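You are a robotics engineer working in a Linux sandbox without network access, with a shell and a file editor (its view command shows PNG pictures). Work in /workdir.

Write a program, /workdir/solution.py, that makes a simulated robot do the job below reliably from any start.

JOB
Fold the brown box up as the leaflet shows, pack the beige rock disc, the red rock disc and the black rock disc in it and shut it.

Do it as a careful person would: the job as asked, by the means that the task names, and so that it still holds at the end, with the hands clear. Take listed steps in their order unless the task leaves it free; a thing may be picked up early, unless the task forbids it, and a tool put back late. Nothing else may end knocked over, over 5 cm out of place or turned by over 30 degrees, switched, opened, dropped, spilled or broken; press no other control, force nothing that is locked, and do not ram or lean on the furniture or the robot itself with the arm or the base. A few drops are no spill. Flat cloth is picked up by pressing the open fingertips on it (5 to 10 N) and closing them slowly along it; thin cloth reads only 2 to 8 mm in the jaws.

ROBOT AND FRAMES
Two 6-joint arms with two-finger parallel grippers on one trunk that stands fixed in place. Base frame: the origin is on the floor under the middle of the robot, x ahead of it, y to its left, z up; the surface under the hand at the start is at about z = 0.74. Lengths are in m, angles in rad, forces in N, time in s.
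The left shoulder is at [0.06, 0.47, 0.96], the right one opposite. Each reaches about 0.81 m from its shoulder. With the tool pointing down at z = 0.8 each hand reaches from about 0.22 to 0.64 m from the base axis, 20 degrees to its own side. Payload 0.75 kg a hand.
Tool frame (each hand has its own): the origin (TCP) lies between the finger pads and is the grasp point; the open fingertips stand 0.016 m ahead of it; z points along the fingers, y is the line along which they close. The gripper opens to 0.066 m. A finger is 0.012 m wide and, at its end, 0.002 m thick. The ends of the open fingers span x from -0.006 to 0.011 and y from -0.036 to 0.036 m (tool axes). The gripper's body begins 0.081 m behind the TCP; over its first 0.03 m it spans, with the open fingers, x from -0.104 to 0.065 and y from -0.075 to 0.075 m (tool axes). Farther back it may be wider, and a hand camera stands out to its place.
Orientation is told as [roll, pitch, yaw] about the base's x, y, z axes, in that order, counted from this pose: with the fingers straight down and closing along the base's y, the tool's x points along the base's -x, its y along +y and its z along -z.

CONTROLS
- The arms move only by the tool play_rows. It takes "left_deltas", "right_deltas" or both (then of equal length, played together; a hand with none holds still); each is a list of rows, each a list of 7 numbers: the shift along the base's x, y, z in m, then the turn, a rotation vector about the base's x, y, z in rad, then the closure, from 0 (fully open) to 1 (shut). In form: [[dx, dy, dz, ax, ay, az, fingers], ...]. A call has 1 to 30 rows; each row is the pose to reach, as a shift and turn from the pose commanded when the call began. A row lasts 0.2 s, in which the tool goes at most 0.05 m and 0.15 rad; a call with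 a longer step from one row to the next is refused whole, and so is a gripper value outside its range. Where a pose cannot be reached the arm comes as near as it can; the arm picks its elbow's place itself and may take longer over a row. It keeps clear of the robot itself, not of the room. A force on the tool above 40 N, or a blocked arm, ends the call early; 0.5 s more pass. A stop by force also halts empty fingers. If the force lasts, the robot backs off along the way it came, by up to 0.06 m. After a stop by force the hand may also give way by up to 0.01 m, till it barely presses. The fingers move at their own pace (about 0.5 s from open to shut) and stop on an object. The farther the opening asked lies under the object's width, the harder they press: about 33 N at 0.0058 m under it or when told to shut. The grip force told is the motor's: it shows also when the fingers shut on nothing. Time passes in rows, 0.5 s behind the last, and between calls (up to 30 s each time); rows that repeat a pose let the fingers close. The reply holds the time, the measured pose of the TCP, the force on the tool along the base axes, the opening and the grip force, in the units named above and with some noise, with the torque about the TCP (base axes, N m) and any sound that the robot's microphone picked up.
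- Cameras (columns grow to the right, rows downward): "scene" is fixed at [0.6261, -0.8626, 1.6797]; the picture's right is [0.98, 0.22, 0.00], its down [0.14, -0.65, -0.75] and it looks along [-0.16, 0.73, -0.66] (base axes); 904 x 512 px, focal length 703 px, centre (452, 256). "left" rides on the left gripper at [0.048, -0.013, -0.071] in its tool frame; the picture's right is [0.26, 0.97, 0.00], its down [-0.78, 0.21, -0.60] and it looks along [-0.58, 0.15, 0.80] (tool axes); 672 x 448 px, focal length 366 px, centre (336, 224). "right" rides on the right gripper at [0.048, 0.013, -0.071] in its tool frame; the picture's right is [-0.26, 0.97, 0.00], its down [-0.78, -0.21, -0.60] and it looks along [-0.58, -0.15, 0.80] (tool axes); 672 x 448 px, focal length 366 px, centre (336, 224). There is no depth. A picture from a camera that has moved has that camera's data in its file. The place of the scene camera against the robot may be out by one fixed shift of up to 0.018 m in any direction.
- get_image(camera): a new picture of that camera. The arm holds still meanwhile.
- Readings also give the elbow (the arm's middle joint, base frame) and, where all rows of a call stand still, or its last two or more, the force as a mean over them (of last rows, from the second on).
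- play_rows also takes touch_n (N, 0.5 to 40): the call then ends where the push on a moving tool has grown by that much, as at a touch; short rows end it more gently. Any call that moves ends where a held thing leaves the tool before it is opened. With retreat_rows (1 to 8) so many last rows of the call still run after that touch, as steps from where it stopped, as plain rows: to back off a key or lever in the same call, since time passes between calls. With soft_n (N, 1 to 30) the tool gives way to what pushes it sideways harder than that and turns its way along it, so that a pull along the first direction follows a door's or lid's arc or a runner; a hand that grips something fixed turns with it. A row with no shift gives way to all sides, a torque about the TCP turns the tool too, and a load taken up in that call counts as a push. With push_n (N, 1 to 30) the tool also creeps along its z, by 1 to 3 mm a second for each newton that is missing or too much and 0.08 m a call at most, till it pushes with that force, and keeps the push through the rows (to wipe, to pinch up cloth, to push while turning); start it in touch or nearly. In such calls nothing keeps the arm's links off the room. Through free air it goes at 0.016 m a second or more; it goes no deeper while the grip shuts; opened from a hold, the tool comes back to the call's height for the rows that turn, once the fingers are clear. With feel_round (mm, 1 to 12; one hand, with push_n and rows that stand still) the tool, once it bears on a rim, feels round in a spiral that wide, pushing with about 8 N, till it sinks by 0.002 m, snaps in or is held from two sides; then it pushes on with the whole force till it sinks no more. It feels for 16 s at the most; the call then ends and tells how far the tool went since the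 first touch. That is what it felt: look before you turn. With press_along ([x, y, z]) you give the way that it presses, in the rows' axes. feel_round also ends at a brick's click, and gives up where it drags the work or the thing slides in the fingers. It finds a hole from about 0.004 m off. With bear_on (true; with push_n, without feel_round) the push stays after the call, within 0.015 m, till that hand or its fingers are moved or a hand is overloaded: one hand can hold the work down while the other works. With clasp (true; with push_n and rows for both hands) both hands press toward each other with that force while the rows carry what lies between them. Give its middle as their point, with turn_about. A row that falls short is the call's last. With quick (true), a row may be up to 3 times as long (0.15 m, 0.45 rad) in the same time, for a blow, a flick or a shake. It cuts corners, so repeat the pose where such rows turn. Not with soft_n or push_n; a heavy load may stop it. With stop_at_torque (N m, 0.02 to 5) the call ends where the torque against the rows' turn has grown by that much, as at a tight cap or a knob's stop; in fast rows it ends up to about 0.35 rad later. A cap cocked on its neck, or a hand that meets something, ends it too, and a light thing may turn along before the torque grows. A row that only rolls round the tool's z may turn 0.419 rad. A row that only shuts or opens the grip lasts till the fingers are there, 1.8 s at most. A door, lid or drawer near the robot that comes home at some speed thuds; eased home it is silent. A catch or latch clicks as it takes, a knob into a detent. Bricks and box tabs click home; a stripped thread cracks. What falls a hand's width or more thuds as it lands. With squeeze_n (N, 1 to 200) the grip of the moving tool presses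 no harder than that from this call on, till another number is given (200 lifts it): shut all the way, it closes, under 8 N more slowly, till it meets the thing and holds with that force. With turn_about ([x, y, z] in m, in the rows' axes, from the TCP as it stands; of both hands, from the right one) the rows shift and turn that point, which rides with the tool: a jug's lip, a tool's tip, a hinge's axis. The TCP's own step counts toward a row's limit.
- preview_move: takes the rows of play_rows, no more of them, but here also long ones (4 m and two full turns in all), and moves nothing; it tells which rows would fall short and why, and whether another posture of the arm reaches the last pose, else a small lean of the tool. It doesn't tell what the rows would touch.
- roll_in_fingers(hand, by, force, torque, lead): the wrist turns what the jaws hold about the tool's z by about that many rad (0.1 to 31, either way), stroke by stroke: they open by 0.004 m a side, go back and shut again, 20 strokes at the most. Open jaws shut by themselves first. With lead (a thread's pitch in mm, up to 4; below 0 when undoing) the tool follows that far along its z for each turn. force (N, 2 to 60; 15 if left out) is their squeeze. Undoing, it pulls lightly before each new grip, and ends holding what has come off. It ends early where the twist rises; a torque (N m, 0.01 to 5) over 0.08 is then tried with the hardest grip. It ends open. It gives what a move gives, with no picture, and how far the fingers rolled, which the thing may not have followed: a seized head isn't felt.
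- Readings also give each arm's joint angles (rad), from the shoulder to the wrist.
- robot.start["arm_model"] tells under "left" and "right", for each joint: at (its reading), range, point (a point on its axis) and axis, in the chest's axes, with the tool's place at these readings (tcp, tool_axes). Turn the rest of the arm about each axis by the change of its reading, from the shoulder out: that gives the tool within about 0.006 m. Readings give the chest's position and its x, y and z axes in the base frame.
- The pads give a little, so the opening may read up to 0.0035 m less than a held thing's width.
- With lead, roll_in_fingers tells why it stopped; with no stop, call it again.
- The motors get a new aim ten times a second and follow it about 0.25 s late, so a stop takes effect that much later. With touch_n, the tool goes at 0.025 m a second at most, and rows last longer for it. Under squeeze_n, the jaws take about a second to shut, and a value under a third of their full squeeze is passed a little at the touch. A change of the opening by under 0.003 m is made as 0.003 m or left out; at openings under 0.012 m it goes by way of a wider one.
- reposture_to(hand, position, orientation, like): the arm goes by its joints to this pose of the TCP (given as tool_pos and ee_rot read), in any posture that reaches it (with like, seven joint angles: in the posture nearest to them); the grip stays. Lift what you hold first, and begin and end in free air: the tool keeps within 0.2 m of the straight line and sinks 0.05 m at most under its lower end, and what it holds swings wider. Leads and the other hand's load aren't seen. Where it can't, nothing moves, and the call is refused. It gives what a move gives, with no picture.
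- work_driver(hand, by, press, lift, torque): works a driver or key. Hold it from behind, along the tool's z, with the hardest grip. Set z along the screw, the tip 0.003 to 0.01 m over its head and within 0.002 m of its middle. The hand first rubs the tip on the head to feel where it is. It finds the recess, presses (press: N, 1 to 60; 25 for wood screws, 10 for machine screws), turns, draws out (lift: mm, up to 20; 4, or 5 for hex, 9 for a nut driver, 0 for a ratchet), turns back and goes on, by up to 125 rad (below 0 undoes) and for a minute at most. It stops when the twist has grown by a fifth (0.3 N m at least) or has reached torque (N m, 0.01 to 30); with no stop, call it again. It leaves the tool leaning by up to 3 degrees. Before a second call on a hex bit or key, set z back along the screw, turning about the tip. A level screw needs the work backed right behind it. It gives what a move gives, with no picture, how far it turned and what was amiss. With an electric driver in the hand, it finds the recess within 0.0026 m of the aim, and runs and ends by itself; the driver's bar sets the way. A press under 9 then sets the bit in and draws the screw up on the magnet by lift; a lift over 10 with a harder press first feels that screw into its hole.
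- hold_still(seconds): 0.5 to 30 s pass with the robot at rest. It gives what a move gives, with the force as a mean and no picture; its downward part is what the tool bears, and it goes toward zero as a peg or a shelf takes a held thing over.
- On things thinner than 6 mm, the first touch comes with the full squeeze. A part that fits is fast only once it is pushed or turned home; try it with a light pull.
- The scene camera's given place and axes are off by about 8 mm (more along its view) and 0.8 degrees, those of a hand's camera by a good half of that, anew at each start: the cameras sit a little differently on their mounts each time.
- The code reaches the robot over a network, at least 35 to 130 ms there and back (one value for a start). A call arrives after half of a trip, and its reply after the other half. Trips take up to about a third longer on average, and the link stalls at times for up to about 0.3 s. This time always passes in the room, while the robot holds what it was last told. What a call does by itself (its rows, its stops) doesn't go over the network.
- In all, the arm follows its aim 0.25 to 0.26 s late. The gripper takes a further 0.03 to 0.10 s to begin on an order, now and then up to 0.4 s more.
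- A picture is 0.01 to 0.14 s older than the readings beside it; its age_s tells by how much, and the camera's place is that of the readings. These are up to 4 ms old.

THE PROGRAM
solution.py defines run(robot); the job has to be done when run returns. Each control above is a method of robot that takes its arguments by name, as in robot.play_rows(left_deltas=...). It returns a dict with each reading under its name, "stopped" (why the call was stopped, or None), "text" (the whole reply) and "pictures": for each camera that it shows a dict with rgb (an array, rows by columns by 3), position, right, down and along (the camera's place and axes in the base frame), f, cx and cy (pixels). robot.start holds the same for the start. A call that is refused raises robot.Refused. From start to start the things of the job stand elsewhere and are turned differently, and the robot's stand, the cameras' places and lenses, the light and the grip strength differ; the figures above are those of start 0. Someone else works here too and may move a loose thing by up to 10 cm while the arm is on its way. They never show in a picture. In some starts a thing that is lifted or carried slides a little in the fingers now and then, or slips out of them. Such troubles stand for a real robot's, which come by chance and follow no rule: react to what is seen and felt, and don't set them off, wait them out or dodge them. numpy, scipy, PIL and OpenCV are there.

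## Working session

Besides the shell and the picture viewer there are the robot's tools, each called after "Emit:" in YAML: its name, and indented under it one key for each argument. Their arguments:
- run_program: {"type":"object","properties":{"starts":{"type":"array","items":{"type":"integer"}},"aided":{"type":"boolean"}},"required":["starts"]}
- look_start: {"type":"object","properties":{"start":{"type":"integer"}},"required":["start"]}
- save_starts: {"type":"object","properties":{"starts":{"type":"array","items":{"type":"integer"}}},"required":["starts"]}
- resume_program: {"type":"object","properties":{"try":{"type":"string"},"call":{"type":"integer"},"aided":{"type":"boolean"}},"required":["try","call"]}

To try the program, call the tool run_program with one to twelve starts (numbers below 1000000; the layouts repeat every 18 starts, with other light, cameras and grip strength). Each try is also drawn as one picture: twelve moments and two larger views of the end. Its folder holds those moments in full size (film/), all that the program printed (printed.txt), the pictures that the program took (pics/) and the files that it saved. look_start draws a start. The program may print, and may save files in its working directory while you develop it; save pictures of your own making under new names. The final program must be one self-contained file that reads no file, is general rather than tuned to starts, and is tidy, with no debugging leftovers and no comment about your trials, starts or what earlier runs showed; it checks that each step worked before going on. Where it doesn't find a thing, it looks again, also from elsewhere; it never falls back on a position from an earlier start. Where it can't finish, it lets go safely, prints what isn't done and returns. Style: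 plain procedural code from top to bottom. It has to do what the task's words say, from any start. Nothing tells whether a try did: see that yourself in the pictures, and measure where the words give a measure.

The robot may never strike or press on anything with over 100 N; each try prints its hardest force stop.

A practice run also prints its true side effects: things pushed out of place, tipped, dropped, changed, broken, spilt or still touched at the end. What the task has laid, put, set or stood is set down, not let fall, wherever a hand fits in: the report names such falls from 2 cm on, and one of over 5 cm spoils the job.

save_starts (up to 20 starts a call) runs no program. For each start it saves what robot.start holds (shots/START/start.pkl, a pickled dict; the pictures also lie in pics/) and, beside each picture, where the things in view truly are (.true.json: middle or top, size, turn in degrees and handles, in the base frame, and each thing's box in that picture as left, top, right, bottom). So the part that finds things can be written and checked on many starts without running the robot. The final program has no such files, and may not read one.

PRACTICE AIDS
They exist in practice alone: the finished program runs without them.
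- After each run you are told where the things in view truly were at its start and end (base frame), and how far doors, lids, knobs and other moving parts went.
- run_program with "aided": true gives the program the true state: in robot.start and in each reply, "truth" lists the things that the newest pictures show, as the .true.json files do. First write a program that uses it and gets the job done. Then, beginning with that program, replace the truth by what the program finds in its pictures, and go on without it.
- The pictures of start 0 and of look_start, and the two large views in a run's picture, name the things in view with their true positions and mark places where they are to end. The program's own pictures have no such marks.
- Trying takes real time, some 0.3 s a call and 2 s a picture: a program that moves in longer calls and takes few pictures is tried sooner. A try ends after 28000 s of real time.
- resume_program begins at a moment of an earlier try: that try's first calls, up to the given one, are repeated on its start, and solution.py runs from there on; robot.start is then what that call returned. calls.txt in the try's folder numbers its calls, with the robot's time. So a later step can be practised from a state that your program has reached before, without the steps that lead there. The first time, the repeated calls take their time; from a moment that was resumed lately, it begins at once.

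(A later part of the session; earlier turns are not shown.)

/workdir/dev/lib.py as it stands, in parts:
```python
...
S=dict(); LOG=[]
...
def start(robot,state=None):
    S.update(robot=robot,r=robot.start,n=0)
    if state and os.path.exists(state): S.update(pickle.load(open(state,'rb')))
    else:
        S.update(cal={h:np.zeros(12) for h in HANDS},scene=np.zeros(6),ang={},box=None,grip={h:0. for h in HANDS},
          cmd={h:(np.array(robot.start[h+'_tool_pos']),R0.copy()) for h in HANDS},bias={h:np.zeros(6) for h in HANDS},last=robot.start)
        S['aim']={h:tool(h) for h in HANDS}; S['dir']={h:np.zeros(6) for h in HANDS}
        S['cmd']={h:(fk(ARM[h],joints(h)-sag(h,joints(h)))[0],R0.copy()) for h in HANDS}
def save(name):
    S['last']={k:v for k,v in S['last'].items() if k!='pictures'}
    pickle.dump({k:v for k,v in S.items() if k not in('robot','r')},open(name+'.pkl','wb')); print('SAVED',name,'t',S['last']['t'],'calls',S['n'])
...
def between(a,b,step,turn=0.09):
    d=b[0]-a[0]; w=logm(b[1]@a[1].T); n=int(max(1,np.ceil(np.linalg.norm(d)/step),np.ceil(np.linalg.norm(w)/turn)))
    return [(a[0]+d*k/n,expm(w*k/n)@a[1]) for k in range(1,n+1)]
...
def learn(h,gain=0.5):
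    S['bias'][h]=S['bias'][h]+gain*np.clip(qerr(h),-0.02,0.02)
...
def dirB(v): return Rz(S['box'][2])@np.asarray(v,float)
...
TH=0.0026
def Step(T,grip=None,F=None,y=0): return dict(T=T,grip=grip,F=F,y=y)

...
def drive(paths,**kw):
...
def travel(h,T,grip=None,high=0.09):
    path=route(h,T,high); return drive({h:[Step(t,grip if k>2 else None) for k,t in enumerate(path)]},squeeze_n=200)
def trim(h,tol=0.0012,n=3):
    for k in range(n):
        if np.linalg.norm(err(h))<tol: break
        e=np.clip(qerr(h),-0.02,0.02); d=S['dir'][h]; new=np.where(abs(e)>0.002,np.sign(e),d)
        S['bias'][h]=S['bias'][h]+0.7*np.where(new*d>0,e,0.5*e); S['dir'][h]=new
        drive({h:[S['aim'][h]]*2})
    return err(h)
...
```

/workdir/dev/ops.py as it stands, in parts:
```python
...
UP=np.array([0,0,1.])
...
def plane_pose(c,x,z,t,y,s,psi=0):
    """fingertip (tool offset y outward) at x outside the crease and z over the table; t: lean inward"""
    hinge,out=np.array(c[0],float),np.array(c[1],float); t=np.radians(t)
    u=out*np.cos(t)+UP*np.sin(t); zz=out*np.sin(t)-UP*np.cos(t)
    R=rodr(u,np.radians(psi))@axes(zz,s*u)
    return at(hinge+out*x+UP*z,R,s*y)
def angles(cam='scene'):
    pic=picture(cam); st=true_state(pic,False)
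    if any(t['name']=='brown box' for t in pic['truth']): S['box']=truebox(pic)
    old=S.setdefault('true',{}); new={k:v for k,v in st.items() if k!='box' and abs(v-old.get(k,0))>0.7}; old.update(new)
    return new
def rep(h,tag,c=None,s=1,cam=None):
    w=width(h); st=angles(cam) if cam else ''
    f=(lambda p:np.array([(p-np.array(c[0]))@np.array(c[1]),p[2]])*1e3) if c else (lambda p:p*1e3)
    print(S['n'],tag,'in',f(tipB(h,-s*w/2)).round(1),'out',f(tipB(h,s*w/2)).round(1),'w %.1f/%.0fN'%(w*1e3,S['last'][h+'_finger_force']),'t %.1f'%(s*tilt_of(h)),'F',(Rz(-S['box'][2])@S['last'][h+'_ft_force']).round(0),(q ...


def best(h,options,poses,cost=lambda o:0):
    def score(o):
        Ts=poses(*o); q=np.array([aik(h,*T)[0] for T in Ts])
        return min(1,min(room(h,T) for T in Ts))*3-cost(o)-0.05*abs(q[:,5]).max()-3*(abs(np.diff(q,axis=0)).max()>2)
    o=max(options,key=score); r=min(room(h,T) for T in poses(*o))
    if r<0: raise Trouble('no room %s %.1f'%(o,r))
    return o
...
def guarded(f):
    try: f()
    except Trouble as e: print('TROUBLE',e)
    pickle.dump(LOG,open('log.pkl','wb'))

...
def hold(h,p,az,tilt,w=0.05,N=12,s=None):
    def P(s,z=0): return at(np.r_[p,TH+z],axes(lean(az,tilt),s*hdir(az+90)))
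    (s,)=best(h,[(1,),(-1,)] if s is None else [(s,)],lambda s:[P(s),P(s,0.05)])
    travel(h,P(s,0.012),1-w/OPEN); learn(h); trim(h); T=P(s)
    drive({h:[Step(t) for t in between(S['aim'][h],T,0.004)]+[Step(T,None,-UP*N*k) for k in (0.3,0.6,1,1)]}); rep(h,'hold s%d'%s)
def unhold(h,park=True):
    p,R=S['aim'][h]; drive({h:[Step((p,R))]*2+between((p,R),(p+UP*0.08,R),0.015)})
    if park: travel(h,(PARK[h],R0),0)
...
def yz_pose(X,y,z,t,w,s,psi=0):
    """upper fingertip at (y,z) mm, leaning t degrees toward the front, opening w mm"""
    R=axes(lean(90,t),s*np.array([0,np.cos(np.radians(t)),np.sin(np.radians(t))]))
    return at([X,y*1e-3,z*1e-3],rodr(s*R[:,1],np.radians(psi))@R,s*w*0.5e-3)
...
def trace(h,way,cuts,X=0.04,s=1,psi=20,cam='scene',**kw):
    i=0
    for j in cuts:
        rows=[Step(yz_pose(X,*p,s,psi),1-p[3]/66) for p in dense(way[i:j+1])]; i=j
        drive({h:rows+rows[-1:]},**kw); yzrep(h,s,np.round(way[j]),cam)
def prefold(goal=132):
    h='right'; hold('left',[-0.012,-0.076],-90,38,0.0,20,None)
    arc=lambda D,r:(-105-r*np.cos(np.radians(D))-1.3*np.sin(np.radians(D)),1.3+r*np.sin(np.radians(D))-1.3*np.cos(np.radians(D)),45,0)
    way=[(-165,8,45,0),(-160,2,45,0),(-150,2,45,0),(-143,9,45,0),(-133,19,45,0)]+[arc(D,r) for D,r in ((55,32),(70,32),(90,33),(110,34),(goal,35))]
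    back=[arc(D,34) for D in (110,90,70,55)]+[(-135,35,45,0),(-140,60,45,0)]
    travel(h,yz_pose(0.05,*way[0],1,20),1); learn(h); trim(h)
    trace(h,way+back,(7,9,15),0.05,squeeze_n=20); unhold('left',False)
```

Emit:
resume_program:
  try: "runs/032_start17"
  call: 319
  aided: true

```text
start 17: the program ran to its end; ended at 631 s after 42 calls; force stops 0; side effects: disc box is still touched; disc box right front ear is still touched; picture: runs/040_start17/film.png
truly, at the start (base frame, m): brown box middle [0.323, 0.096, 0.741], turned -53.0 degrees; rock disc middle [0.495, -0.156, 0.753], turned -60.0 degrees; brown box inside top [0.325, 0.097, 0.743], turned -53.0 degrees; rock disc middle [0.552, -0.099, 0.753], turned -45.0 degrees; rock disc middle [0.608, -0.043, 0.753], turned -30.0 degrees; brown box back wall middle [0.39, 0.147, 0.741], turned to -0.0 degrees (shut 90.0, open 0.0); brown box front wall middle [0.257, 0.046, 0.741], turned to -0.0 degrees (shut 90.0, open 0.0); brown box right side middle [0.395, 0.002, 0.741], turned to 0.0 degrees (shut 90.0, open 0.0); brown box wall top middle [0.237, 0.031, 0.741], turned to -0.0 degrees (shut 90.0, open 0.0); brown box right front ear middle [0.327, -0.049, 0.741], turned to -0.0 degrees (shut 90.0, open 0.0); brown box right back ear middle [0.461, 0.053, 0.741], turned to 0.0 degrees (shut 90.0, open 0.0); brown box left side middle [0.252, 0.19, 0.741], turned to 0.0 degrees (shut 90.0, open 0.0); brown box inner wall middle [0.218, 0.016, 0.741], turned to 0.0 degrees (shut 90.0, open 0.0); brown box lid middle [0.452, 0.194, 0.741], turned to -0.0 degrees (shut 90.0, open 0.0); brown box left back ear middle [0.318, 0.24, 0.741], turned to 0.0 degrees (shut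 90.0, open 0.0); brown box left front ear middle [0.184, 0.138, 0.741], turned to -0.0 degrees (shut 90.0, open 0.0)
truly, at the end (base frame, m): brown box middle [0.358, 0.1, 0.741], turned -32.0 degrees; rock disc middle [0.495, -0.156, 0.753], turned -60.0 degrees; brown box inside top [0.359, 0.101, 0.743], turned -32.0 degrees; rock disc middle [0.552, -0.099, 0.753], turned -45.0 degrees; rock disc middle [0.608, -0.043, 0.753], turned -30.0 degrees; brown box right front ear middle [0.392, 0.009, 0.77], turned to 86.8 degrees (shut 90.0, open 0.0); brown box front wall middle [0.314, 0.029, 0.741], turned to -0.0 degrees (shut 90.0, open 0.0); brown box back wall middle [0.402, 0.171, 0.741], turned to 0.0 degrees (shut 90.0, open 0.0); brown box wall top middle [0.302, 0.009, 0.744], turned to 52.7 degrees (shut 90.0, open 0.0); brown box left back ear middle [0.325, 0.195, 0.768], turned to 78.5 degrees (shut 90.0, open 0.0); brown box inner wall middle [0.294, -0.003, 0.764], turned to -0.5 degrees (shut 90.0, open 0.0); brown box right side middle [0.446, 0.046, 0.762], turned to 72.8 degrees (shut 90.0, open 0.0); brown box left side middle [0.272, 0.154, 0.762], turned to 75.3 degrees (shut 90.0, open 0.0); brown box right back ear middle [0.459, 0.111, 0.769], turned to 78.9 degrees (shut 90.0, open 0.0); brown box left front ear middle [0.258, 0.084, 0.769], turned to 71.8 degrees (shut 90.0, open 0.0); brown box lid middle [0.443, 0.237, 0.742], turned to -0.0 degrees (shut 90.0, open 0.0)
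truly, parts that move: brown box back wall turns from 90 (shut) to 0 (open) degrees: -0 at the start, -0.1 to -0 on the way, 0 at the end; brown box front wall turns from 90 (shut) to 0 (open) degrees: -0 at the start, -0.1 to 5.7 on the way, -0 at the end; brown box right side turns from 90 (shut) to 0 (open) degrees: 0 at the start, 0 to 72.8 on the way, 72.8 at the end; brown box wall top turns from 90 (shut) to 0 (open) degrees: -0 at the start, -0 to 122 on the way, 52.7 at the end; brown box right front ear turns from 90 (shut) to 0 (open) degrees: -0 at the start, -0 to 86.8 on the way, 86.8 at the end; brown box right back ear turns from 90 (shut) to 0 (open) degrees: 0 at the start, 0 to 78.9 on the way, 78.9 at the end; brown box left side turns from 90 (shut) to 0 (open) degrees: 0 at the start, 0 to 75.3 on the way, 75.3 at the end; brown box inner wall turns from 90 (shut) to 0 (open) degrees: 0 at the start, -0.5 to 11.8 on the way, -0.5 at the end
325 hold s-1 in [-10.8 -76.4   5.3] out [-10.8 -76.4   5.3] w 0.0/25N t -0.6 F [-1.  0. 28.] [-3.  9. -4.  2.  8.  0.] 
331 [-106.   34.   45.    0.] up [  50.3 -112.    31.3] low [  50.3 -112.    31.3] w 0.0/26N t 44.6 F [ -0. -10.   4.] {'wall top': 68.8, 'inner wall': 11.8}
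333 [-83.  28.  45.   0.] up [ 50.6 -85.7  26.8] low [ 50.6 -85.7  26.8] w 0.0/27N t 44.8 F [-1. -9.  4.] {'inner wall': 9.5, 'right front ear': 78.6, 'wall top': 122.0, 'left front ear': 78.6}
335 [-140   60   45    0] up [  51.5 -138.9   60.8] low [  51.5 -138.9   60.8] w 0.0/26N t 45.3 F [ 0.  5. -4.] {'wall top': 62.6, 'inner wall': 1.5, 'left front ear': 71.8, 'right front ear': 75.6}
341 hold s-1 in [ 5.6 17.   4.3] out [-34.   10.1   4.1] w 40.2/1N t -0.2 F [-3.  1. 34.] [-2.  3.  0. -4.  0.  3.] 
{}
SAVED pre t 610.9 calls 342
345 [-92  52  45   0] up [ 40.6 -93.5  52.4] low [ 40.6 -93.5  52.4] w 0.0/26N t 45.2 F [-1. -6.  3.] {'inner wall': 4.1, 'wall top': 96.0, 'front wall': 5.7}
347 [-76  58  45   0] up [ 41.4 -75.6  59.2] low [ 41.4 -75.6  59.2] w 0.0/26N t 45.0 F [-0. -4.  1.] {'inner wall': 0.8, 'wall top': 62.6, 'front wall': 0.2}
349 [-62  59  45   0] up [ 41.5 -62.2  60. ] low [ 41.5 -62.2  60. ] w 0.0/26N t 45.2 F [ 0. -5.  2.] {}
351 [-54  56  48  42] up [ 39.8 -51.1  65.5] low [ 39.4 -77.8  34.5] w 40.9/0N t 49.2 F [ 0. -5. 15.] {'wall top': 60.7}
353 [-46  49  42  37] up [ 39.3 -46.3  50.8] low [ 39.2 -74.4  25.3] w 37.9/0N t 42.2 F [-1. -5.  3.] {'inner wall': -0.5}
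355 [-41  37  30  34] up [ 40.3 -42.1  39.5] low [ 40.1 -72.3  22. ] w 34.9/0N t 30.1 F [-1. -7.  2.] {'wall top': 52.7}
357 [-43.  25.  18.  26.] up [ 37.8 -41.2  28.9] low [ 37.8 -66.6  20.4] w 26.8/0N t 18.4 F [-1. -7.  2.] {}
359 [-48  18  10  17] up [ 37.3 -45.9  21.9] low [ 37.4 -64.4  18.6] w 18.8/0N t 10.3 F [-2. -9.  2.] {'right side': 72.0}
361 [-54  15   8   8] up [ 36.3 -52.8  18.8] low [ 36.3 -60.3  17.6] w 7.6/0N t 8.6 F [-2. -9.  3.] {'right side': 72.8}
SAVED rolled t 630.4 calls 361
```

```bash
cd /workdir; cat >> dev/ops.py <<'E'
def brace(h='left',w=0.046,t=7,N=20,Y=0.005):
    """inner fingertip on the floor, outer pad against the left side"""
    c=(np.array([-0.0965,Y,0]),[-1,0,0]); tr=np.radians(t); x=HALF+0.0005+(0.044-TH)*np.tan(tr)-w/np.cos(tr)
    P=lambda s,psi,z=0,w2=w:plane_pose(c,x,TH+z,t,-w2/2,s,psi)
    s,psi=best(h,[(s,psi) for s in (1,-1) for psi in (-15,-10,0,10,15)],lambda s,psi:[P(s,psi),P(s,psi,0.05,OPEN)],lambda o:0.03*abs(o[1])+(o[0]<0))
    travel(h,P(s,psi,0.012,OPEN),0); learn(h); trim(h); F=-UP*N; T=P(s,psi,0,OPEN)
    drive({h:[Step(t) for t in between(S['aim'][h],T,0.004)]+[Step(T,0,F*k,-s*OPEN/2) for k in (0.3,0.6,1)]+[Step(P(s,psi,0,v),1-v/OPEN,F,-s*v/2) for v in [*np.linspace(OPEN,w,6),w]]},squeeze_n=200); rep(h,'brace s%d psi%d'%(s,psi),c,s,'scene')
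ROLL=[(-165,8,45,0),(-160,2,45,0),(-150,2,45,0),(-143,10,45,0),(-134,22,45,0),(-127,37,45,0),(-117,51,45,0),(-105,62,45,0),(-90,71,45,0),(-72,76,45,0),(-54,76,43,0),(-38,73,42,0),(-37,72,42,46),(-30,66,45,52),(-25,54,36,49),(-24,44,26,45),(-28,32,16,38),(-35,22,10,30),(-45,17,8,19.5),(-54,15,8,8)]
E
cat > solution.py <<'E'
import sys; sys.path.insert(0,'/workdir/dev')
from ops import *
def job():
    unhold('left',False); brace(); save('braced')
    h='right'
    travel(h,yz_pose(0.03,*ROLL[0],1,20),1); learn(h); trim(h); trace(h,ROLL,(8,10,11,13,14,15,16,17,18,19),0.03,squeeze_n=20)
    save('rolled')
def run(robot):
    start(robot,'/workdir/runs/032_start17/held.pkl'); guarded(job)
E
```

```text
(no output)
```

Emit:
resume_program:
  try: "runs/032_start17"
  call: 319
  aided: true

```text
start 17: the program ran to its end; ended at 614 s after 29 calls; force stops 0; side effects: disc box is still touched; disc box right front ear is still touched; disc box left side is still touched; picture: runs/041_start17/film.png
truly, at the start (base frame, m): brown box middle [0.323, 0.096, 0.741], turned -53.0 degrees; rock disc middle [0.495, -0.156, 0.753], turned -60.0 degrees; brown box inside top [0.325, 0.097, 0.743], turned -53.0 degrees; rock disc middle [0.552, -0.099, 0.753], turned -45.0 degrees; rock disc middle [0.608, -0.043, 0.753], turned -30.0 degrees; brown box back wall middle [0.39, 0.147, 0.741], turned to -0.0 degrees (shut 90.0, open 0.0); brown box front wall middle [0.257, 0.046, 0.741], turned to -0.0 degrees (shut 90.0, open 0.0); brown box right side middle [0.395, 0.002, 0.741], turned to 0.0 degrees (shut 90.0, open 0.0); brown box wall top middle [0.237, 0.031, 0.741], turned to -0.0 degrees (shut 90.0, open 0.0); brown box right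 front ear middle [0.327, -0.049, 0.741], turned to -0.0 degrees (shut 90.0, open 0.0); brown box right back ear middle [0.461, 0.053, 0.741], turned to 0.0 degrees (shut 90.0, open 0.0); brown box left side middle [0.252, 0.19, 0.741], turned to 0.0 degrees (shut 90.0, open 0.0); brown box inner wall middle [0.218, 0.016, 0.741], turned to 0.0 degrees (shut 90.0, open 0.0); brown box lid middle [0.452, 0.194, 0.741], turned to -0.0 degrees (shut 90.0, open 0.0); brown box left back ear middle [0.318, 0.24, 0.741], turned to 0.0 degrees (shut 90.0, open 0.0); brown box left front ear middle [0.184, 0.138, 0.741], turned to -0.0 degrees (shut 90.0, open 0.0)
truly, at the end (base frame, m): brown box middle [0.357, 0.101, 0.741], turned -33.0 degrees; rock disc middle [0.495, -0.156, 0.753], turned -60.0 degrees; brown box inside top [0.358, 0.102, 0.743], turned -33.0 degrees; rock disc middle [0.552, -0.099, 0.753], turned -45.0 degrees; rock disc middle [0.608, -0.043, 0.753], turned -30.0 degrees; brown box left side middle [0.275, 0.153, 0.763], turned to 87.3 degrees (shut 90.0, open 0.0); brown box front wall middle [0.312, 0.031, 0.745], turned to 8.3 degrees (shut 90.0, open 0.0); brown box right front ear middle [0.386, 0.007, 0.768], turned to 78.9 degrees (shut 90.0, open 0.0); brown box left back ear middle [0.329, 0.194, 0.764], turned to 78.5 degrees (shut 90.0, open 0.0); brown box wall top middle [0.299, 0.011, 0.75], turned to 29.5 degrees (shut 90.0, open 0.0); brown box inner wall middle [0.289, -0.006, 0.765], turned to -0.5 degrees (shut 90.0, open 0.0); brown box right side middle [0.442, 0.046, 0.763], turned to 77.7 degrees (shut 90.0, open 0.0); brown box back wall middle [0.402, 0.171, 0.741], turned to 0.0 degrees (shut 90.0, open 0.0); brown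 box right back ear middle [0.456, 0.112, 0.767], turned to 78.9 degrees (shut 90.0, open 0.0); brown box left lid wing middle [0.355, 0.297, 0.742], turned to 0.2 degrees (shut 90.0, open 0.0); brown box lid middle [0.444, 0.236, 0.742], turned to -0.0 degrees (shut 90.0, open 0.0)
truly, parts that move: brown box back wall turns from 90 (shut) to 0 (open) degrees: -0 at the start, -0 to -0 on the way, 0 at the end; brown box front wall turns from 90 (shut) to 0 (open) degrees: -0 at the start, -0 to 27.1 on the way, 8.3 at the end; brown box right side turns from 90 (shut) to 0 (open) degrees: 0 at the start, 0 to 77.7 on the way, 77.7 at the end; brown box wall top turns from 90 (shut) to 0 (open) degrees: -0 at the start, -0 to 63.1 on the way, 29.5 at the end; brown box right front ear turns from 90 (shut) to 0 (open) degrees: -0 at the start, -0 to 78.9 on the way, 78.9 at the end; brown box right back ear turns from 90 (shut) to 0 (open) degrees: 0 at the start, 0 to 78.9 on the way, 78.9 at the end; brown box left side turns from 90 (shut) to 0 (open) degrees: 0 at the start, 0 to 87.3 on the way, 87.3 at the end; brown box inner wall turns from 90 (shut) to 0 (open) degrees: 0 at the start, -0.5 to 10.7 on the way, -0.5 at the end
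326 brace s1 psi0 in [-38.9   2.5] out [6.4 8.2] w 45.6/0N t 7.2 F [-7.  1. 25.] [-6.  4. -9.  1.  2. -3.] {'left side': 86.9}
SAVED braced t 582.0 calls 326
330 [-90  71  45   0] up [ 26.4 -93.3  68.7] low [ 26.4 -93.3  68.7] w 0.0/25N t 45.0 F [-0. -8.  2.] {'left side': 84.9, 'inner wall': 10.7, 'wall top': 63.1, 'left front ear': 74.4, 'front wall': 27.1}
332 [-54  76  43   0] up [ 28.3 -52.8  78.5] low [ 28.3 -52.8  78.5] w 0.0/26N t 43.3 F [ 0. -4.  2.] {'left side': 87.1, 'left front ear': 71.9, 'front wall': 8.3, 'inner wall': -0.5}
334 [-38  73  42   0] up [ 29.6 -37.6  75.3] low [ 29.6 -37.6  75.3] w 0.0/25N t 42.6 F [-1. -5.  2.] {'wall top': 29.5}
336 [-30  66  45  52] up [ 29.3 -30.1  66.7] low [ 29.4 -67.3  29.2] w 52.8/0N t 45.2 F [0. 1. 2.] {}
338 [-25  54  36  49] up [ 28.5 -24.5  55. ] low [ 28.2 -64.5  25.4] w 49.8/0N t 36.4 F [-1. -5.  2.] {}
340 [-24  44  26  45] up [ 25.6 -22.8  46.8] low [ 25.7 -64.6  25.9] w 46.8/0N t 26.6 F [-0. -7.  1.] {}
342 [-28  32  16  38] up [ 25.5 -27.8  35.8] low [ 25.8 -64.1  25. ] w 37.8/0N t 16.5 F [-0. -8.  2.] {}
344 [-35  22  10  30] up [ 22.8 -33.1  25.7] low [ 23.2 -64.4  19.8] w 31.8/0N t 10.7 F [ -1. -10.   2.] {'right side': 73.1}
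346 [-45.  17.   8.  20.] up [ 22.2 -42.8  21.8] low [ 22.4 -61.6  18.9] w 19.0/0N t 8.8 F [-1. -9.  4.] {'right front ear': 78.3, 'right side': 74.4}
348 [-54  15   8   8] up [ 18.8 -53.5  16.8] low [ 19.  -61.7  15.6] w 8.2/0N t 8.2 F [-0. 12. -3.] {'right side': 77.7}
SAVED rolled t 613.7 calls 348
```

```bash
cd /workdir; python - <<'E'
s=open('dev/ops.py').read()
a=s.index("    drive({h:[Step(t) for t in between(S['aim'][h],T,0.004)]+[Step(T,0,F*k,-s*OPEN/2)"); b=s.index('ROLL=')
s=s[:a]+'''    drive({h:[Step(t) for t in between(S['aim'][h],T,0.004)]+[Step(T,0,F*k,-s*OPEN/2) for k in (0.3,0.6,1,1)]})
    def close():
        drive({h:[Step(P(s,psi,0,v),1-v/OPEN,F,-s*v/2) for v in [*np.linspace(OPEN,w,6),w]]},squeeze_n=200); rep(h,'brace s%d psi%d'%(s,psi),c,s,'scene')
    return close
'''+s[b:]
s=s.replace("def brace(h='left',w=0.046,t=7","def brace(h='left',w=0.044,t=7").replace("x=HALF+0.0005+(0.044-TH)*np.tan(tr)-w/np.cos(tr)","x=HALF-0.0015+(0.044-TH)*np.tan(tr)-w/np.cos(tr)")
s=s.replace("(-117,51,45,0),(-105,62,45,0),(-90,71,45,0),(-72,76,45,0),(-54,76,43,0)","(-116,50,45,0),(-104,61,45,0),(-89,69,45,0),(-72,74,45,0),(-54,75,43,0)")
open('dev/ops.py','w').write(s)
E
cat > solution.py <<'E'
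import sys; sys.path.insert(0,'/workdir/dev')
from ops import *
def job():
    unhold('left',False); close=brace()
    h='right'
    travel(h,yz_pose(0.03,*ROLL[0],1,20),1); learn(h); trim(h); trace(h,ROLL,(5,7,9),0.03,squeeze_n=20); close()
    trace(h,ROLL[9:],(1,2,4,5,6,7,8,9,10),0.03,squeeze_n=20)
    save('rolled')
def run(robot):
    start(robot,'/workdir/runs/032_start17/held.pkl'); guarded(job)
E
```

```text
(no output)
```

Emit:
resume_program:
  try: "runs/032_start17"
  call: 319
  aided: true

```text
start 17: the program ran to its end; ended at 608 s after 24 calls; force stops 1, the hardest at 40 N; side effects: disc box is still touched; disc box inner is still touched; disc box left side is still touched; picture: runs/042_start17/film.png
truly, at the start (base frame, m): brown box middle [0.323, 0.096, 0.741], turned -53.0 degrees; rock disc middle [0.495, -0.156, 0.753], turned -60.0 degrees; brown box inside top [0.325, 0.097, 0.743], turned -53.0 degrees; rock disc middle [0.552, -0.099, 0.753], turned -45.0 degrees; rock disc middle [0.608, -0.043, 0.753], turned -30.0 degrees; brown box back wall middle [0.39, 0.147, 0.741], turned to -0.0 degrees (shut 90.0, open 0.0); brown box front wall middle [0.257, 0.046, 0.741], turned to -0.0 degrees (shut 90.0, open 0.0); brown box right side middle [0.395, 0.002, 0.741], turned to 0.0 degrees (shut 90.0, open 0.0); brown box wall top middle [0.237, 0.031, 0.741], turned to -0.0 degrees (shut 90.0, open 0.0); brown box right front ear middle [0.327, -0.049, 0.741], turned to -0.0 degrees (shut 90.0, open 0.0); brown box right back ear middle [0.461, 0.053, 0.741], turned to 0.0 degrees (shut 90.0, open 0.0); brown box left side middle [0.252, 0.19, 0.741], turned to 0.0 degrees (shut 90.0, open 0.0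); brown box inner wall middle [0.218, 0.016, 0.741], turned to 0.0 degrees (shut 90.0, open 0.0); brown box lid middle [0.452, 0.194, 0.741], turned to -0.0 degrees (shut 90.0, open 0.0); brown box left back ear middle [0.318, 0.24, 0.741], turned to 0.0 degrees (shut 90.0, open 0.0); brown box left front ear middle [0.184, 0.138, 0.741], turned to -0.0 degrees (shut 90.0, open 0.0)
truly, at the end (base frame, m): brown box middle [0.371, 0.116, 0.741], turned -24.0 degrees; rock disc middle [0.495, -0.156, 0.753], turned -60.0 degrees; brown box inside top [0.371, 0.117, 0.743], turned -24.0 degrees; rock disc middle [0.552, -0.099, 0.753], turned -45.0 degrees; rock disc middle [0.608, -0.043, 0.753], turned -30.0 degrees; brown box left side middle [0.283, 0.155, 0.763], turned to 90.5 degrees (shut 90.0, open 0.0); brown box inner wall middle [0.355, 0.08, 0.8], turned to 9.4 degrees (shut 90.0, open 0.0); brown box wall top middle [0.347, 0.061, 0.787], turned to 49.7 degrees (shut 90.0, open 0.0); brown box left back ear middle [0.33, 0.203, 0.763], turned to 78.5 degrees (shut 90.0, open 0.0); brown box right front ear middle [0.422, 0.038, 0.77], turned to 105.6 degrees (shut 90.0, open 0.0); brown box front wall middle [0.346, 0.059, 0.763], turned to 89.2 degrees (shut 90.0, open 0.0); brown box right side middle [0.465, 0.074, 0.762], turned to 71.1 degrees (shut 90.0, open 0.0); brown box back wall middle [0.404, 0.192, 0.742], turned to 0.0 degrees (shut 90.0, open 0.0); brown box right back ear middle [0.47, 0.141, 0.77], turned to 78.8 degrees (shut 90.0, open 0.0); brown box left lid wing middle [0.338, 0.31, 0.742], turned to 0.2 degrees (shut 90.0, open 0.0); brown box lid middle [0.436, 0.263, 0.742], turned to -0.0 degrees (shut 90.0, open 0.0)
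truly, parts that move: brown box back wall turns from 90 (shut) to 0 (open) degrees: -0 at the start, -0 to -0 on the way, 0 at the end; brown box front wall turns from 90 (shut) to 0 (open) degrees: -0 at the start, -0 to 90.6 on the way, 89.2 at the end; brown box right side turns from 90 (shut) to 0 (open) degrees: 0 at the start, 0 to 71.1 on the way, 71.1 at the end; brown box wall top turns from 90 (shut) to 0 (open) degrees: -0 at the start, -0 to 49.7 on the way, 49.7 at the end; brown box right front ear turns from 90 (shut) to 0 (open) degrees: -0 at the start, -0 to 107.2 on the way, 105.6 at the end; brown box right back ear turns from 90 (shut) to 0 (open) degrees: 0 at the start, 0 to 78.9 on the way, 78.8 at the end; brown box left side turns from 90 (shut) to 0 (open) degrees: 0 at the start, 0 to 90.9 on the way, 90.5 at the end; brown box inner wall turns from 90 (shut) to 0 (open) degrees: 0 at the start, -0.3 to 10.2 on the way, 9.4 at the end
326 [-127   37   45    0] up [  30.1 -130.9   34.1] low [  30.1 -130.9   34.1] w 0.0/26N t 45.0 F [ 1. -3. -4.] {'inner wall': 8.9, 'wall top': 37.0, 'front wall': 8.1}
328 [-104   61   45    0] up [  30.2 -106.9   58.1] low [  30.2 -106.9   58.1] w 0.0/26N t 44.6 F [ 1. -3. -3.] {'inner wall': 10.2, 'front wall': 27.7}
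330 [-72  74  45   0] up [ 28.8 -72.9  73.7] low [ 28.8 -72.9  73.7] w 0.0/26N t 45.2 F [-1. -7.  3.] {'left side': 71.2, 'inner wall': 8.1, 'wall top': 40.7, 'right front ear': 77.2, 'front wall': 61.0, 'right side': 69.8}
332 brace s1 psi0 in [-37.8   2.5] out [5.1 8.4] w 43.3/0N t 7.9 F [-11.   3.  28.] [  1.   2.  -6.  -2. -12.  -2.] {'left side': 90.3, 'inner wall': 6.7, 'wall top': 37.3, 'front wall': 61.7}
334 [-54  75  43   0] up [ 29.1 -53.7  74.2] low [ 29.1 -53.7  74.2] w 0.0/26N t 43.1 F [-0. -7.  2.] {'inner wall': 5.6, 'wall top': 34.1, 'right front ear': 86.1, 'front wall': 80.5, 'right side': 67.9}
336 [-38  73  42   0] up [ 29.9 -40.   72.4] low [ 29.9 -40.   72.4] w 0.0/26N t 42.0 F [-1. -9.  1.] {'front wall': 90.6}
338 [-30  66  45  52] up [ 28.8 -29.2  69.6] low [ 29.3 -64.2  33.6] w 50.2/1N t 45.8 F [1. 0. 6.] {'wall top': 44.6, 'inner wall': 9.5, 'right front ear': 105.8, 'right side': 69.8}
340 [-25  54  36  49] up [ 28.8 -26.9  68.5] low [ 28.6 -66.   38.2] w 49.4/0N t 37.8 F [ -1. -21.  18.] {'wall top': 47.3, 'right front ear': 107.2}
342 [-24  44  26  45] up [ 29.1 -27.5  68.2] low [ 28.3 -67.3  46.8] w 45.2/0N t 28.2 F [ -2. -27.  23.] {'right side': 70.6}
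  >> stopped in row 6 (right hand): the force on the tool passed its limit at 40 N (the readings are from after the stop); the commanded pose is now the measured one []
TROUBLE stopped
```

```bash
cd /workdir; python - <<'E'
s=open('dev/ops.py').read()
s=s.replace("N=20,Y=0.005):","N=20,Y=0.026):").replace("for psi in (-15,-10,0,10,15)],lambda s,psi:[P(s,psi),P(s,psi,0.05,OPEN)],lambda o:0.03*abs(o[1])+(o[0]<0))","for psi in (-10,-5,5,10) if dirB([0,1,0])@P(s,psi)[1][:,2]<0],lambda s,psi:[P(s,psi),P(s,psi,0.05,OPEN)],lambda o:-0.01*abs(o[1])+(dirB([0,1,0])@P(*o)[1][:,0]>0))")
open('dev/ops.py','w').write(s)
E
cat > solution.py <<'E'
import sys; sys.path.insert(0,'/workdir/dev')
from ops import *
def job():
    unhold('left',False); close=brace()
    h='right'
    travel(h,yz_pose(0.03,*ROLL[0],1,20),1); learn(h); trim(h); trace(h,ROLL,(9,),0.03,squeeze_n=20); close(); save('half')
    trace(h,ROLL[9:],(2,4,5,6,7,8,9,10),0.03,squeeze_n=20)
    save('rolled')
def run(robot):
    start(robot,'/workdir/runs/032_start17/held.pkl'); guarded(job)
E
```

```text
(no output)
```

Emit:
resume_program:
  try: "runs/032_start17"
  call: 319
  aided: true

```text
start 17: the program ran to its end; ended at 614 s after 28 calls; force stops 0; side effects: disc box is still touched; disc box front is still touched; disc box inner is still touched; picture: runs/043_start17/film.png
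truly, at the start (base frame, m): brown box middle [0.323, 0.096, 0.741], turned -53.0 degrees; rock disc middle [0.495, -0.156, 0.753], turned -60.0 degrees; brown box inside top [0.325, 0.097, 0.743], turned -53.0 degrees; rock disc middle [0.552, -0.099, 0.753], turned -45.0 degrees; rock disc middle [0.608, -0.043, 0.753], turned -30.0 degrees; brown box back wall middle [0.39, 0.147, 0.741], turned to -0.0 degrees (shut 90.0, open 0.0); brown box front wall middle [0.257, 0.046, 0.741], turned to -0.0 degrees (shut 90.0, open 0.0); brown box right side middle [0.395, 0.002, 0.741], turned to 0.0 degrees (shut 90.0, open 0.0); brown box wall top middle [0.237, 0.031, 0.741], turned to -0.0 degrees (shut 90.0, open 0.0); brown box right front ear middle [0.327, -0.049, 0.741], turned to -0.0 degrees (shut 90.0, open 0.0); brown box right back ear middle [0.461, 0.053, 0.741], turned to 0.0 degrees (shut 90.0, open 0.0); brown box left side middle [0.252, 0.19, 0.741], turned to 0.0 degrees (shut 90.0, open 0.0); brown box inner wall middle [0.218, 0.016, 0.741], turned to 0.0 degrees (shut 90.0, open 0.0); brown box lid middle [0.452, 0.194, 0.741], turned to -0.0 degrees (shut 90.0, open 0.0); brown box left back ear middle [0.318, 0.24, 0.741], turned to 0.0 degrees (shut 90.0, open 0.0); brown box left front ear middle [0.184, 0.138, 0.741], turned to -0.0 degrees (shut 90.0, open 0.0)
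truly, at the end (base frame, m): brown box middle [0.36, 0.103, 0.741], turned -31.0 degrees; rock disc middle [0.495, -0.156, 0.753], turned -60.0 degrees; brown box inside top [0.361, 0.104, 0.743], turned -31.0 degrees; rock disc middle [0.552, -0.099, 0.753], turned -45.0 degrees; rock disc middle [0.608, -0.043, 0.753], turned -30.0 degrees; brown box left back ear middle [0.33, 0.195, 0.763], turned to 78.5 degrees (shut 90.0, open 0.0); brown box left side middle [0.277, 0.153, 0.763], turned to 88.9 degrees (shut 90.0, open 0.0); brown box wall top middle [0.33, 0.053, 0.785], turned to 83.7 degrees (shut 90.0, open 0.0); brown box inner wall middle [0.342, 0.074, 0.782], turned to 14.1 degrees (shut 90.0, open 0.0); brown box front wall middle [0.328, 0.05, 0.763], turned to 90.3 degrees (shut 90.0, open 0.0); brown box right side middle [0.442, 0.054, 0.763], turned to 91.9 degrees (shut 90.0, open 0.0); brown box back wall middle [0.403, 0.174, 0.742], turned to 0.0 degrees (shut 90.0, open 0.0); brown box right back ear middle [0.454, 0.12, 0.762], turned to 78.9 degrees (shut 90.0, open 0.0); brown box left lid wing middle [0.352, 0.299, 0.742], turned to 0.2 degrees (shut 90.0, open 0.0); brown box lid middle [0.443, 0.241, 0.742], turned to -0.0 degrees (shut 90.0, open 0.0); brown box lid flap middle [0.472, 0.29, 0.759], turned to 88.2 degrees (shut 90.0, open 0.0)
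truly, parts that move: brown box back wall turns from 90 (shut) to 0 (open) degrees: -0 at the start, -0 to -0 on the way, 0 at the end; brown box front wall turns from 90 (shut) to 0 (open) degrees: -0 at the start, -0 to 90.7 on the way, 90.3 at the end; brown box right side turns from 90 (shut) to 0 (open) degrees: 0 at the start, 0 to 91.9 on the way, 91.9 at the end; brown box wall top turns from 90 (shut) to 0 (open) degrees: -0 at the start, -0 to 83.7 on the way, 83.7 at the end; brown box right front ear turns from 90 (shut) to 0 (open) degrees: -0 at the start, -0 to 113.4 on the way, 113.4 at the end; brown box right back ear turns from 90 (shut) to 0 (open) degrees: 0 at the start, 0 to 78.9 on the way, 78.9 at the end; brown box left side turns from 90 (shut) to 0 (open) degrees: 0 at the start, 0 to 88.9 on the way, 88.9 at the end; brown box inner wall turns from 90 (shut) to 0 (open) degrees: 0 at the start, -0.3 to 14.1 on the way, 14.1 at the end
329 [-72  74  45   0] up [ 27.7 -76.   72.2] low [ 27.7 -76.   72.2] w 0.0/25N t 44.8 F [-0. -8.  2.] {'left side': 71.2, 'inner wall': 7.7, 'wall top': 37.0, 'right front ear': 77.1, 'front wall': 60.8, 'right side': 69.8}
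331 brace s1 psi10 in [-35.3   3.5] out [7.1 9.4] w 42.8/0N t 7.9 F [-11.   3.  29.] [ -3.   9. -12.  16. -14.  -8.] {'left side': 87.0, 'inner wall': 6.2, 'wall top': 33.6, 'left front ear': 86.1}
SAVED half t 596.3 calls 331
333 [-38  73  42   0] up [ 29.9 -38.7  72.2] low [ 29.9 -38.7  72.2] w 0.0/26N t 42.0 F [-1. -9.  2.] {'wall top': 35.3, 'front wall': 90.7, 'right side': 68.1}
335 [-30  66  45  52] up [ 28.7 -27.1  72.8] low [ 28.5 -62.3  36.4] w 50.6/2N t 46.0 F [0. 1. 6.] {'inner wall': 10.1, 'wall top': 42.0, 'right front ear': 104.6, 'right side': 69.5}
337 [-25  54  36  49] up [ 29.  -21.1  61.9] low [ 28.7 -61.4  31.8] w 50.3/1N t 36.8 F [-2. -9.  7.] {'wall top': 57.9, 'inner wall': 12.5, 'right side': 74.5}
339 [-24  44  26  45] up [ 28.8 -20.2  52.4] low [ 28.4 -61.3  31.5] w 46.1/2N t 26.9 F [ -2. -11.   7.] {'left side': 88.1, 'wall top': 70.4, 'right side': 81.6}
341 [-28  32  16  38] up [ 29.1 -23.3  42.8] low [ 28.9 -61.   31.2] w 39.5/5N t 17.2 F [ -1. -11.   8.] {'left side': 88.8, 'wall top': 83.6, 'right side': 91.8}
343 [-35  22  10  30] up [ 29.1 -23.1  43. ] low [ 29.4 -60.4  34.7] w 38.2/19N t 12.6 F [ -1. -11.  14.] {'inner wall': 13.7}
345 [-45.  17.   8.  20.] up [ 29.1 -23.5  42.2] low [ 29.3 -60.7  34.7] w 38.0/19N t 11.5 F [-0. -9. 15.] {}
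347 [-54  15   8   8] up [ 29.8 -26.   43.3] low [ 29.9 -61.1  36.1] w 35.8/17N t 11.7 F [0. 7. 8.] {}
SAVED rolled t 613.7 calls 347
```

```bash
cd /workdir; python - <<'E'
s=open('dev/ops.py').read()
a=s.index("def prefold("); b=s.index('def brace')
s=s[:a]+'''def prefold(goal=100,X=0.045):
    h='right'; hold('left',[-0.012,-0.078],-90,36,0.0,20,None)
    arc=lambda D,r:(-105-r*np.cos(np.radians(D))-1.3*np.sin(np.radians(D)),1.3+r*np.sin(np.radians(D))-1.3*np.cos(np.radians(D)),45,0)
    way=[(-165,8,45,0),(-160,2,45,0),(-150,2,45,0),(-143,9,45,0),(-133,19,45,0)]+[arc(D,r) for D,r in ((55,32),(70,31),(85,30),(goal,30))]
    back=[arc(D,29) for D in (80,60,42)]+[(-135,18,45,0)]
    travel(h,yz_pose(X,*way[0],1,20),1); learn(h); trim(h)
    trace(h,way+back,(8,12),X,squeeze_n=20); unhold('left',False)
ROLL2=[(-135,18,45,0),(-122,19,45,0),(-112,24,45,0),(-105,31,45,0),(-94,42,45,0),(-77,49,45,0),(-63,51,42,0),(-62,51,40,32),(-54,47.5,40,28),(-44,45,33,31),(-34,40,24,34),(-32,31,15,33.5),(-37,22,10,28),(-45,17,8,19.5),(-54,15,8,8)]
'''+s[b:]
open('dev/ops.py','w').write(s)
E
cat > solution.py <<'E'
import sys; sys.path.insert(0,'/workdir/dev')
from ops import *
def job():
    unhold('left',False); prefold(); hold('left',[-0.015,0.026],-80,25,0.04,20,None); print(angles()); save('pre')
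    trace('right',ROLL2,(3,4,5,6,8,9,10,11,12,13,14),0.045,squeeze_n=20)
    save('rolled')
def run(robot):
    start(robot,'/workdir/runs/032_start17/held.pkl'); guarded(job)
E
```

```text
(no output)
```

Emit:
resume_program:
  try: "runs/032_start17"
  call: 319
  aided: true

```text
start 17: the program ran to its end; ended at 625 s after 41 calls; force stops 0; side effects: disc box is still touched; disc box inner is still touched; disc box right front ear is still touched; picture: runs/044_start17/film.png
truly, at the start (base frame, m): brown box middle [0.323, 0.096, 0.741], turned -53.0 degrees; rock disc middle [0.495, -0.156, 0.753], turned -60.0 degrees; brown box inside top [0.325, 0.097, 0.743], turned -53.0 degrees; rock disc middle [0.552, -0.099, 0.753], turned -45.0 degrees; rock disc middle [0.608, -0.043, 0.753], turned -30.0 degrees; brown box back wall middle [0.39, 0.147, 0.741], turned to -0.0 degrees (shut 90.0, open 0.0); brown box front wall middle [0.257, 0.046, 0.741], turned to -0.0 degrees (shut 90.0, open 0.0); brown box right side middle [0.395, 0.002, 0.741], turned to 0.0 degrees (shut 90.0, open 0.0); brown box wall top middle [0.237, 0.031, 0.741], turned to -0.0 degrees (shut 90.0, open 0.0); brown box right front ear middle [0.327, -0.049, 0.741], turned to -0.0 degrees (shut 90.0, open 0.0); brown box right back ear middle [0.461, 0.053, 0.741], turned to 0.0 degrees (shut 90.0, open 0.0); brown box left side middle [0.252, 0.19, 0.741], turned to 0.0 degrees (shut 90.0, open 0.0); brown box inner wall middle [0.218, 0.016, 0.741], turned to 0.0 degrees (shut 90.0, open 0.0); brown box lid middle [0.452, 0.194, 0.741], turned to -0.0 degrees (shut 90.0, open 0.0); brown box left back ear middle [0.318, 0.24, 0.741], turned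 to 0.0 degrees (shut 90.0, open 0.0); brown box left front ear middle [0.184, 0.138, 0.741], turned to -0.0 degrees (shut 90.0, open 0.0)
truly, at the end (base frame, m): brown box middle [0.36, 0.1, 0.741], turned -32.0 degrees; rock disc middle [0.495, -0.156, 0.753], turned -60.0 degrees; brown box inside top [0.361, 0.101, 0.743], turned -32.0 degrees; rock disc middle [0.552, -0.099, 0.753], turned -45.0 degrees; rock disc middle [0.608, -0.043, 0.753], turned -30.0 degrees; brown box right front ear middle [0.398, 0.012, 0.771], turned to 96.1 degrees (shut 90.0, open 0.0); brown box back wall middle [0.404, 0.171, 0.741], turned to 0.0 degrees (shut 90.0, open 0.0); brown box inner wall middle [0.319, 0.033, 0.752], turned to 6.7 degrees (shut 90.0, open 0.0); brown box front wall middle [0.317, 0.029, 0.742], turned to 1.7 degrees (shut 90.0, open 0.0); brown box left back ear middle [0.326, 0.195, 0.768], turned to 77.7 degrees (shut 90.0, open 0.0); brown box wall top middle [0.307, 0.013, 0.744], turned to 153.0 degrees (shut 90.0, open 0.0); brown box right side middle [0.449, 0.045, 0.762], turned to 70.0 degrees (shut 90.0, open 0.0); brown box left side middle [0.273, 0.153, 0.762], turned to 74.5 degrees (shut 90.0, open 0.0); brown box right back ear middle [0.463, 0.111, 0.77], turned to 78.9 degrees (shut 90.0, open 0.0); brown box left front ear middle [0.266, 0.093, 0.769], turned to 96.2 degrees (shut 90.0, open 0.0); brown box lid middle [0.445, 0.237, 0.742], turned to -0.0 degrees (shut 90.0, open 0.0)
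truly, parts that move: brown box back wall turns from 90 (shut) to 0 (open) degrees: -0 at the start, -0.1 to 0.1 on the way, 0 at the end; brown box front wall turns from 90 (shut) to 0 (open) degrees: -0 at the start, -0 to 25.3 on the way, 1.7 at the end; brown box right side turns from 90 (shut) to 0 (open) degrees: 0 at the start, 0 to 70.8 on the way, 70 at the end; brown box wall top turns from 90 (shut) to 0 (open) degrees: -0 at the start, -0 to 153 on the way, 153 at the end; brown box right front ear turns from 90 (shut) to 0 (open) degrees: -0 at the start, -0 to 96.1 on the way, 96.1 at the end; brown box right back ear turns from 90 (shut) to 0 (open) degrees: 0 at the start, 0 to 78.9 on the way, 78.9 at the end; brown box left side turns from 90 (shut) to 0 (open) degrees: 0 at the start, 0 to 75.4 on the way, 74.5 at the end; brown box inner wall turns from 90 (shut) to 0 (open) degrees: 0 at the start, -0.3 to 10.6 on the way, 6.7 at the end
[ 2.  4. -3. -4. -4.  0.] 
329 [-101.   31.   45.    0.] up [  42.5 -106.1   28.3] low [  42.5 -106.1   28.3] w 0.0/26N t 44.4 F [ -0. -10.   4.] {'inner wall': 10.6}
331 [-135   18   45    0] up [  46.  -134.8   18.9] low [  46.  -134.8   18.9] w 0.0/25N t 44.9 F [-0.  4. -6.] {'wall top': 43.5, 'inner wall': 1.9}
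337 hold s-1 in [ 4.2 30.5  3.6] out [-35.2  23.7   3.6] w 40.0/0N t -0.0 F [-4.  1. 35.] [ 1.  4. -2.  7. -2. -3.] 
{'left back ear': 77.7, 'wall top': 42.2}
SAVED pre t 604.3 calls 338
340 [-105   31   45    0] up [  45.9 -109.7   26.5] low [  45.9 -109.7   26.5] w 0.0/26N t 44.2 F [ 1. -4. -5.] {'inner wall': 4.6, 'wall top': 66.1, 'front wall': 8.1}
342 [-94  42  45   0] up [ 44.6 -96.5  39.8] low [ 44.6 -96.5  39.8] w 0.0/26N t 44.6 F [ 1. -3. -2.] {'inner wall': 7.3, 'wall top': 87.5, 'front wall': 12.9}
344 [-77  49  45   0] up [ 44.6 -80.4  45.9] low [ 44.6 -80.4  45.9] w 0.0/26N t 44.8 F [-1. -8.  2.] {'inner wall': 8.0, 'wall top': 103.4, 'front wall': 16.4}
346 [-63  51  42   0] up [ 45.7 -66.3  49. ] low [ 45.7 -66.3  49. ] w 0.0/26N t 41.4 F [-0. -9.  4.] {'right front ear': 89.7, 'wall top': 109.1, 'front wall': 25.3, 'left front ear': 88.2}
348 [-54.  48.  40.  28.] up [ 44.8 -55.3  47.9] low [ 44.6 -77.7  29.2] w 29.2/0N t 39.9 F [-1. -7.  5.] {'right front ear': 86.8, 'inner wall': 7.3, 'front wall': 7.1, 'wall top': 129.7, 'left front ear': 86.8}
350 [-44  45  33  31] up [ 44.7 -47.8  44.2] low [ 44.5 -72.5  28.3] w 29.4/1N t 32.7 F [-1. -9.  3.] {'right front ear': 93.7, 'front wall': 11.7, 'wall top': 136.3, 'left front ear': 93.9}
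352 [-34  40  24  34] up [ 44.1 -36.2  40.9] low [ 43.9 -66.1  27.8] w 32.6/1N t 23.7 F [-0. -9.  2.] {'right front ear': 95.2, 'front wall': 10.8, 'wall top': 140.5, 'left front ear': 95.4}
354 [-32.  31.  15.  34.] up [ 44.6 -33.5  34.5] low [ 44.4 -65.   26.2] w 32.6/0N t 14.6 F [ -1. -10.   4.] {'wall top': 142.7, 'left front ear': 96.3}
356 [-37  22  10  28] up [ 45.1 -35.3  27.1] low [ 44.9 -64.4  21.8] w 29.6/0N t 10.4 F [-1. -9.  4.] {'front wall': 6.5, 'wall top': 149.3, 'left front ear': 97.2}
358 [-45.  17.   8.  20.] up [ 44.5 -42.8  22.8] low [ 44.4 -62.3  19.8] w 19.7/0N t 8.5 F [-2. -6.  4.] {'front wall': 5.4, 'wall top': 152.1, 'left front ear': 98.6}
360 [-54  15   8   8] up [ 44.7 -47.2  23.8] low [ 44.6 -57.7  22.2] w 10.6/3N t 8.9 F [ 2. 11.  1.] {'front wall': 1.7, 'wall top': 153.0, 'right side': 69.9, 'left side': 74.5, 'left front ear': 96.2}
SAVED rolled t 625.1 calls 360
```

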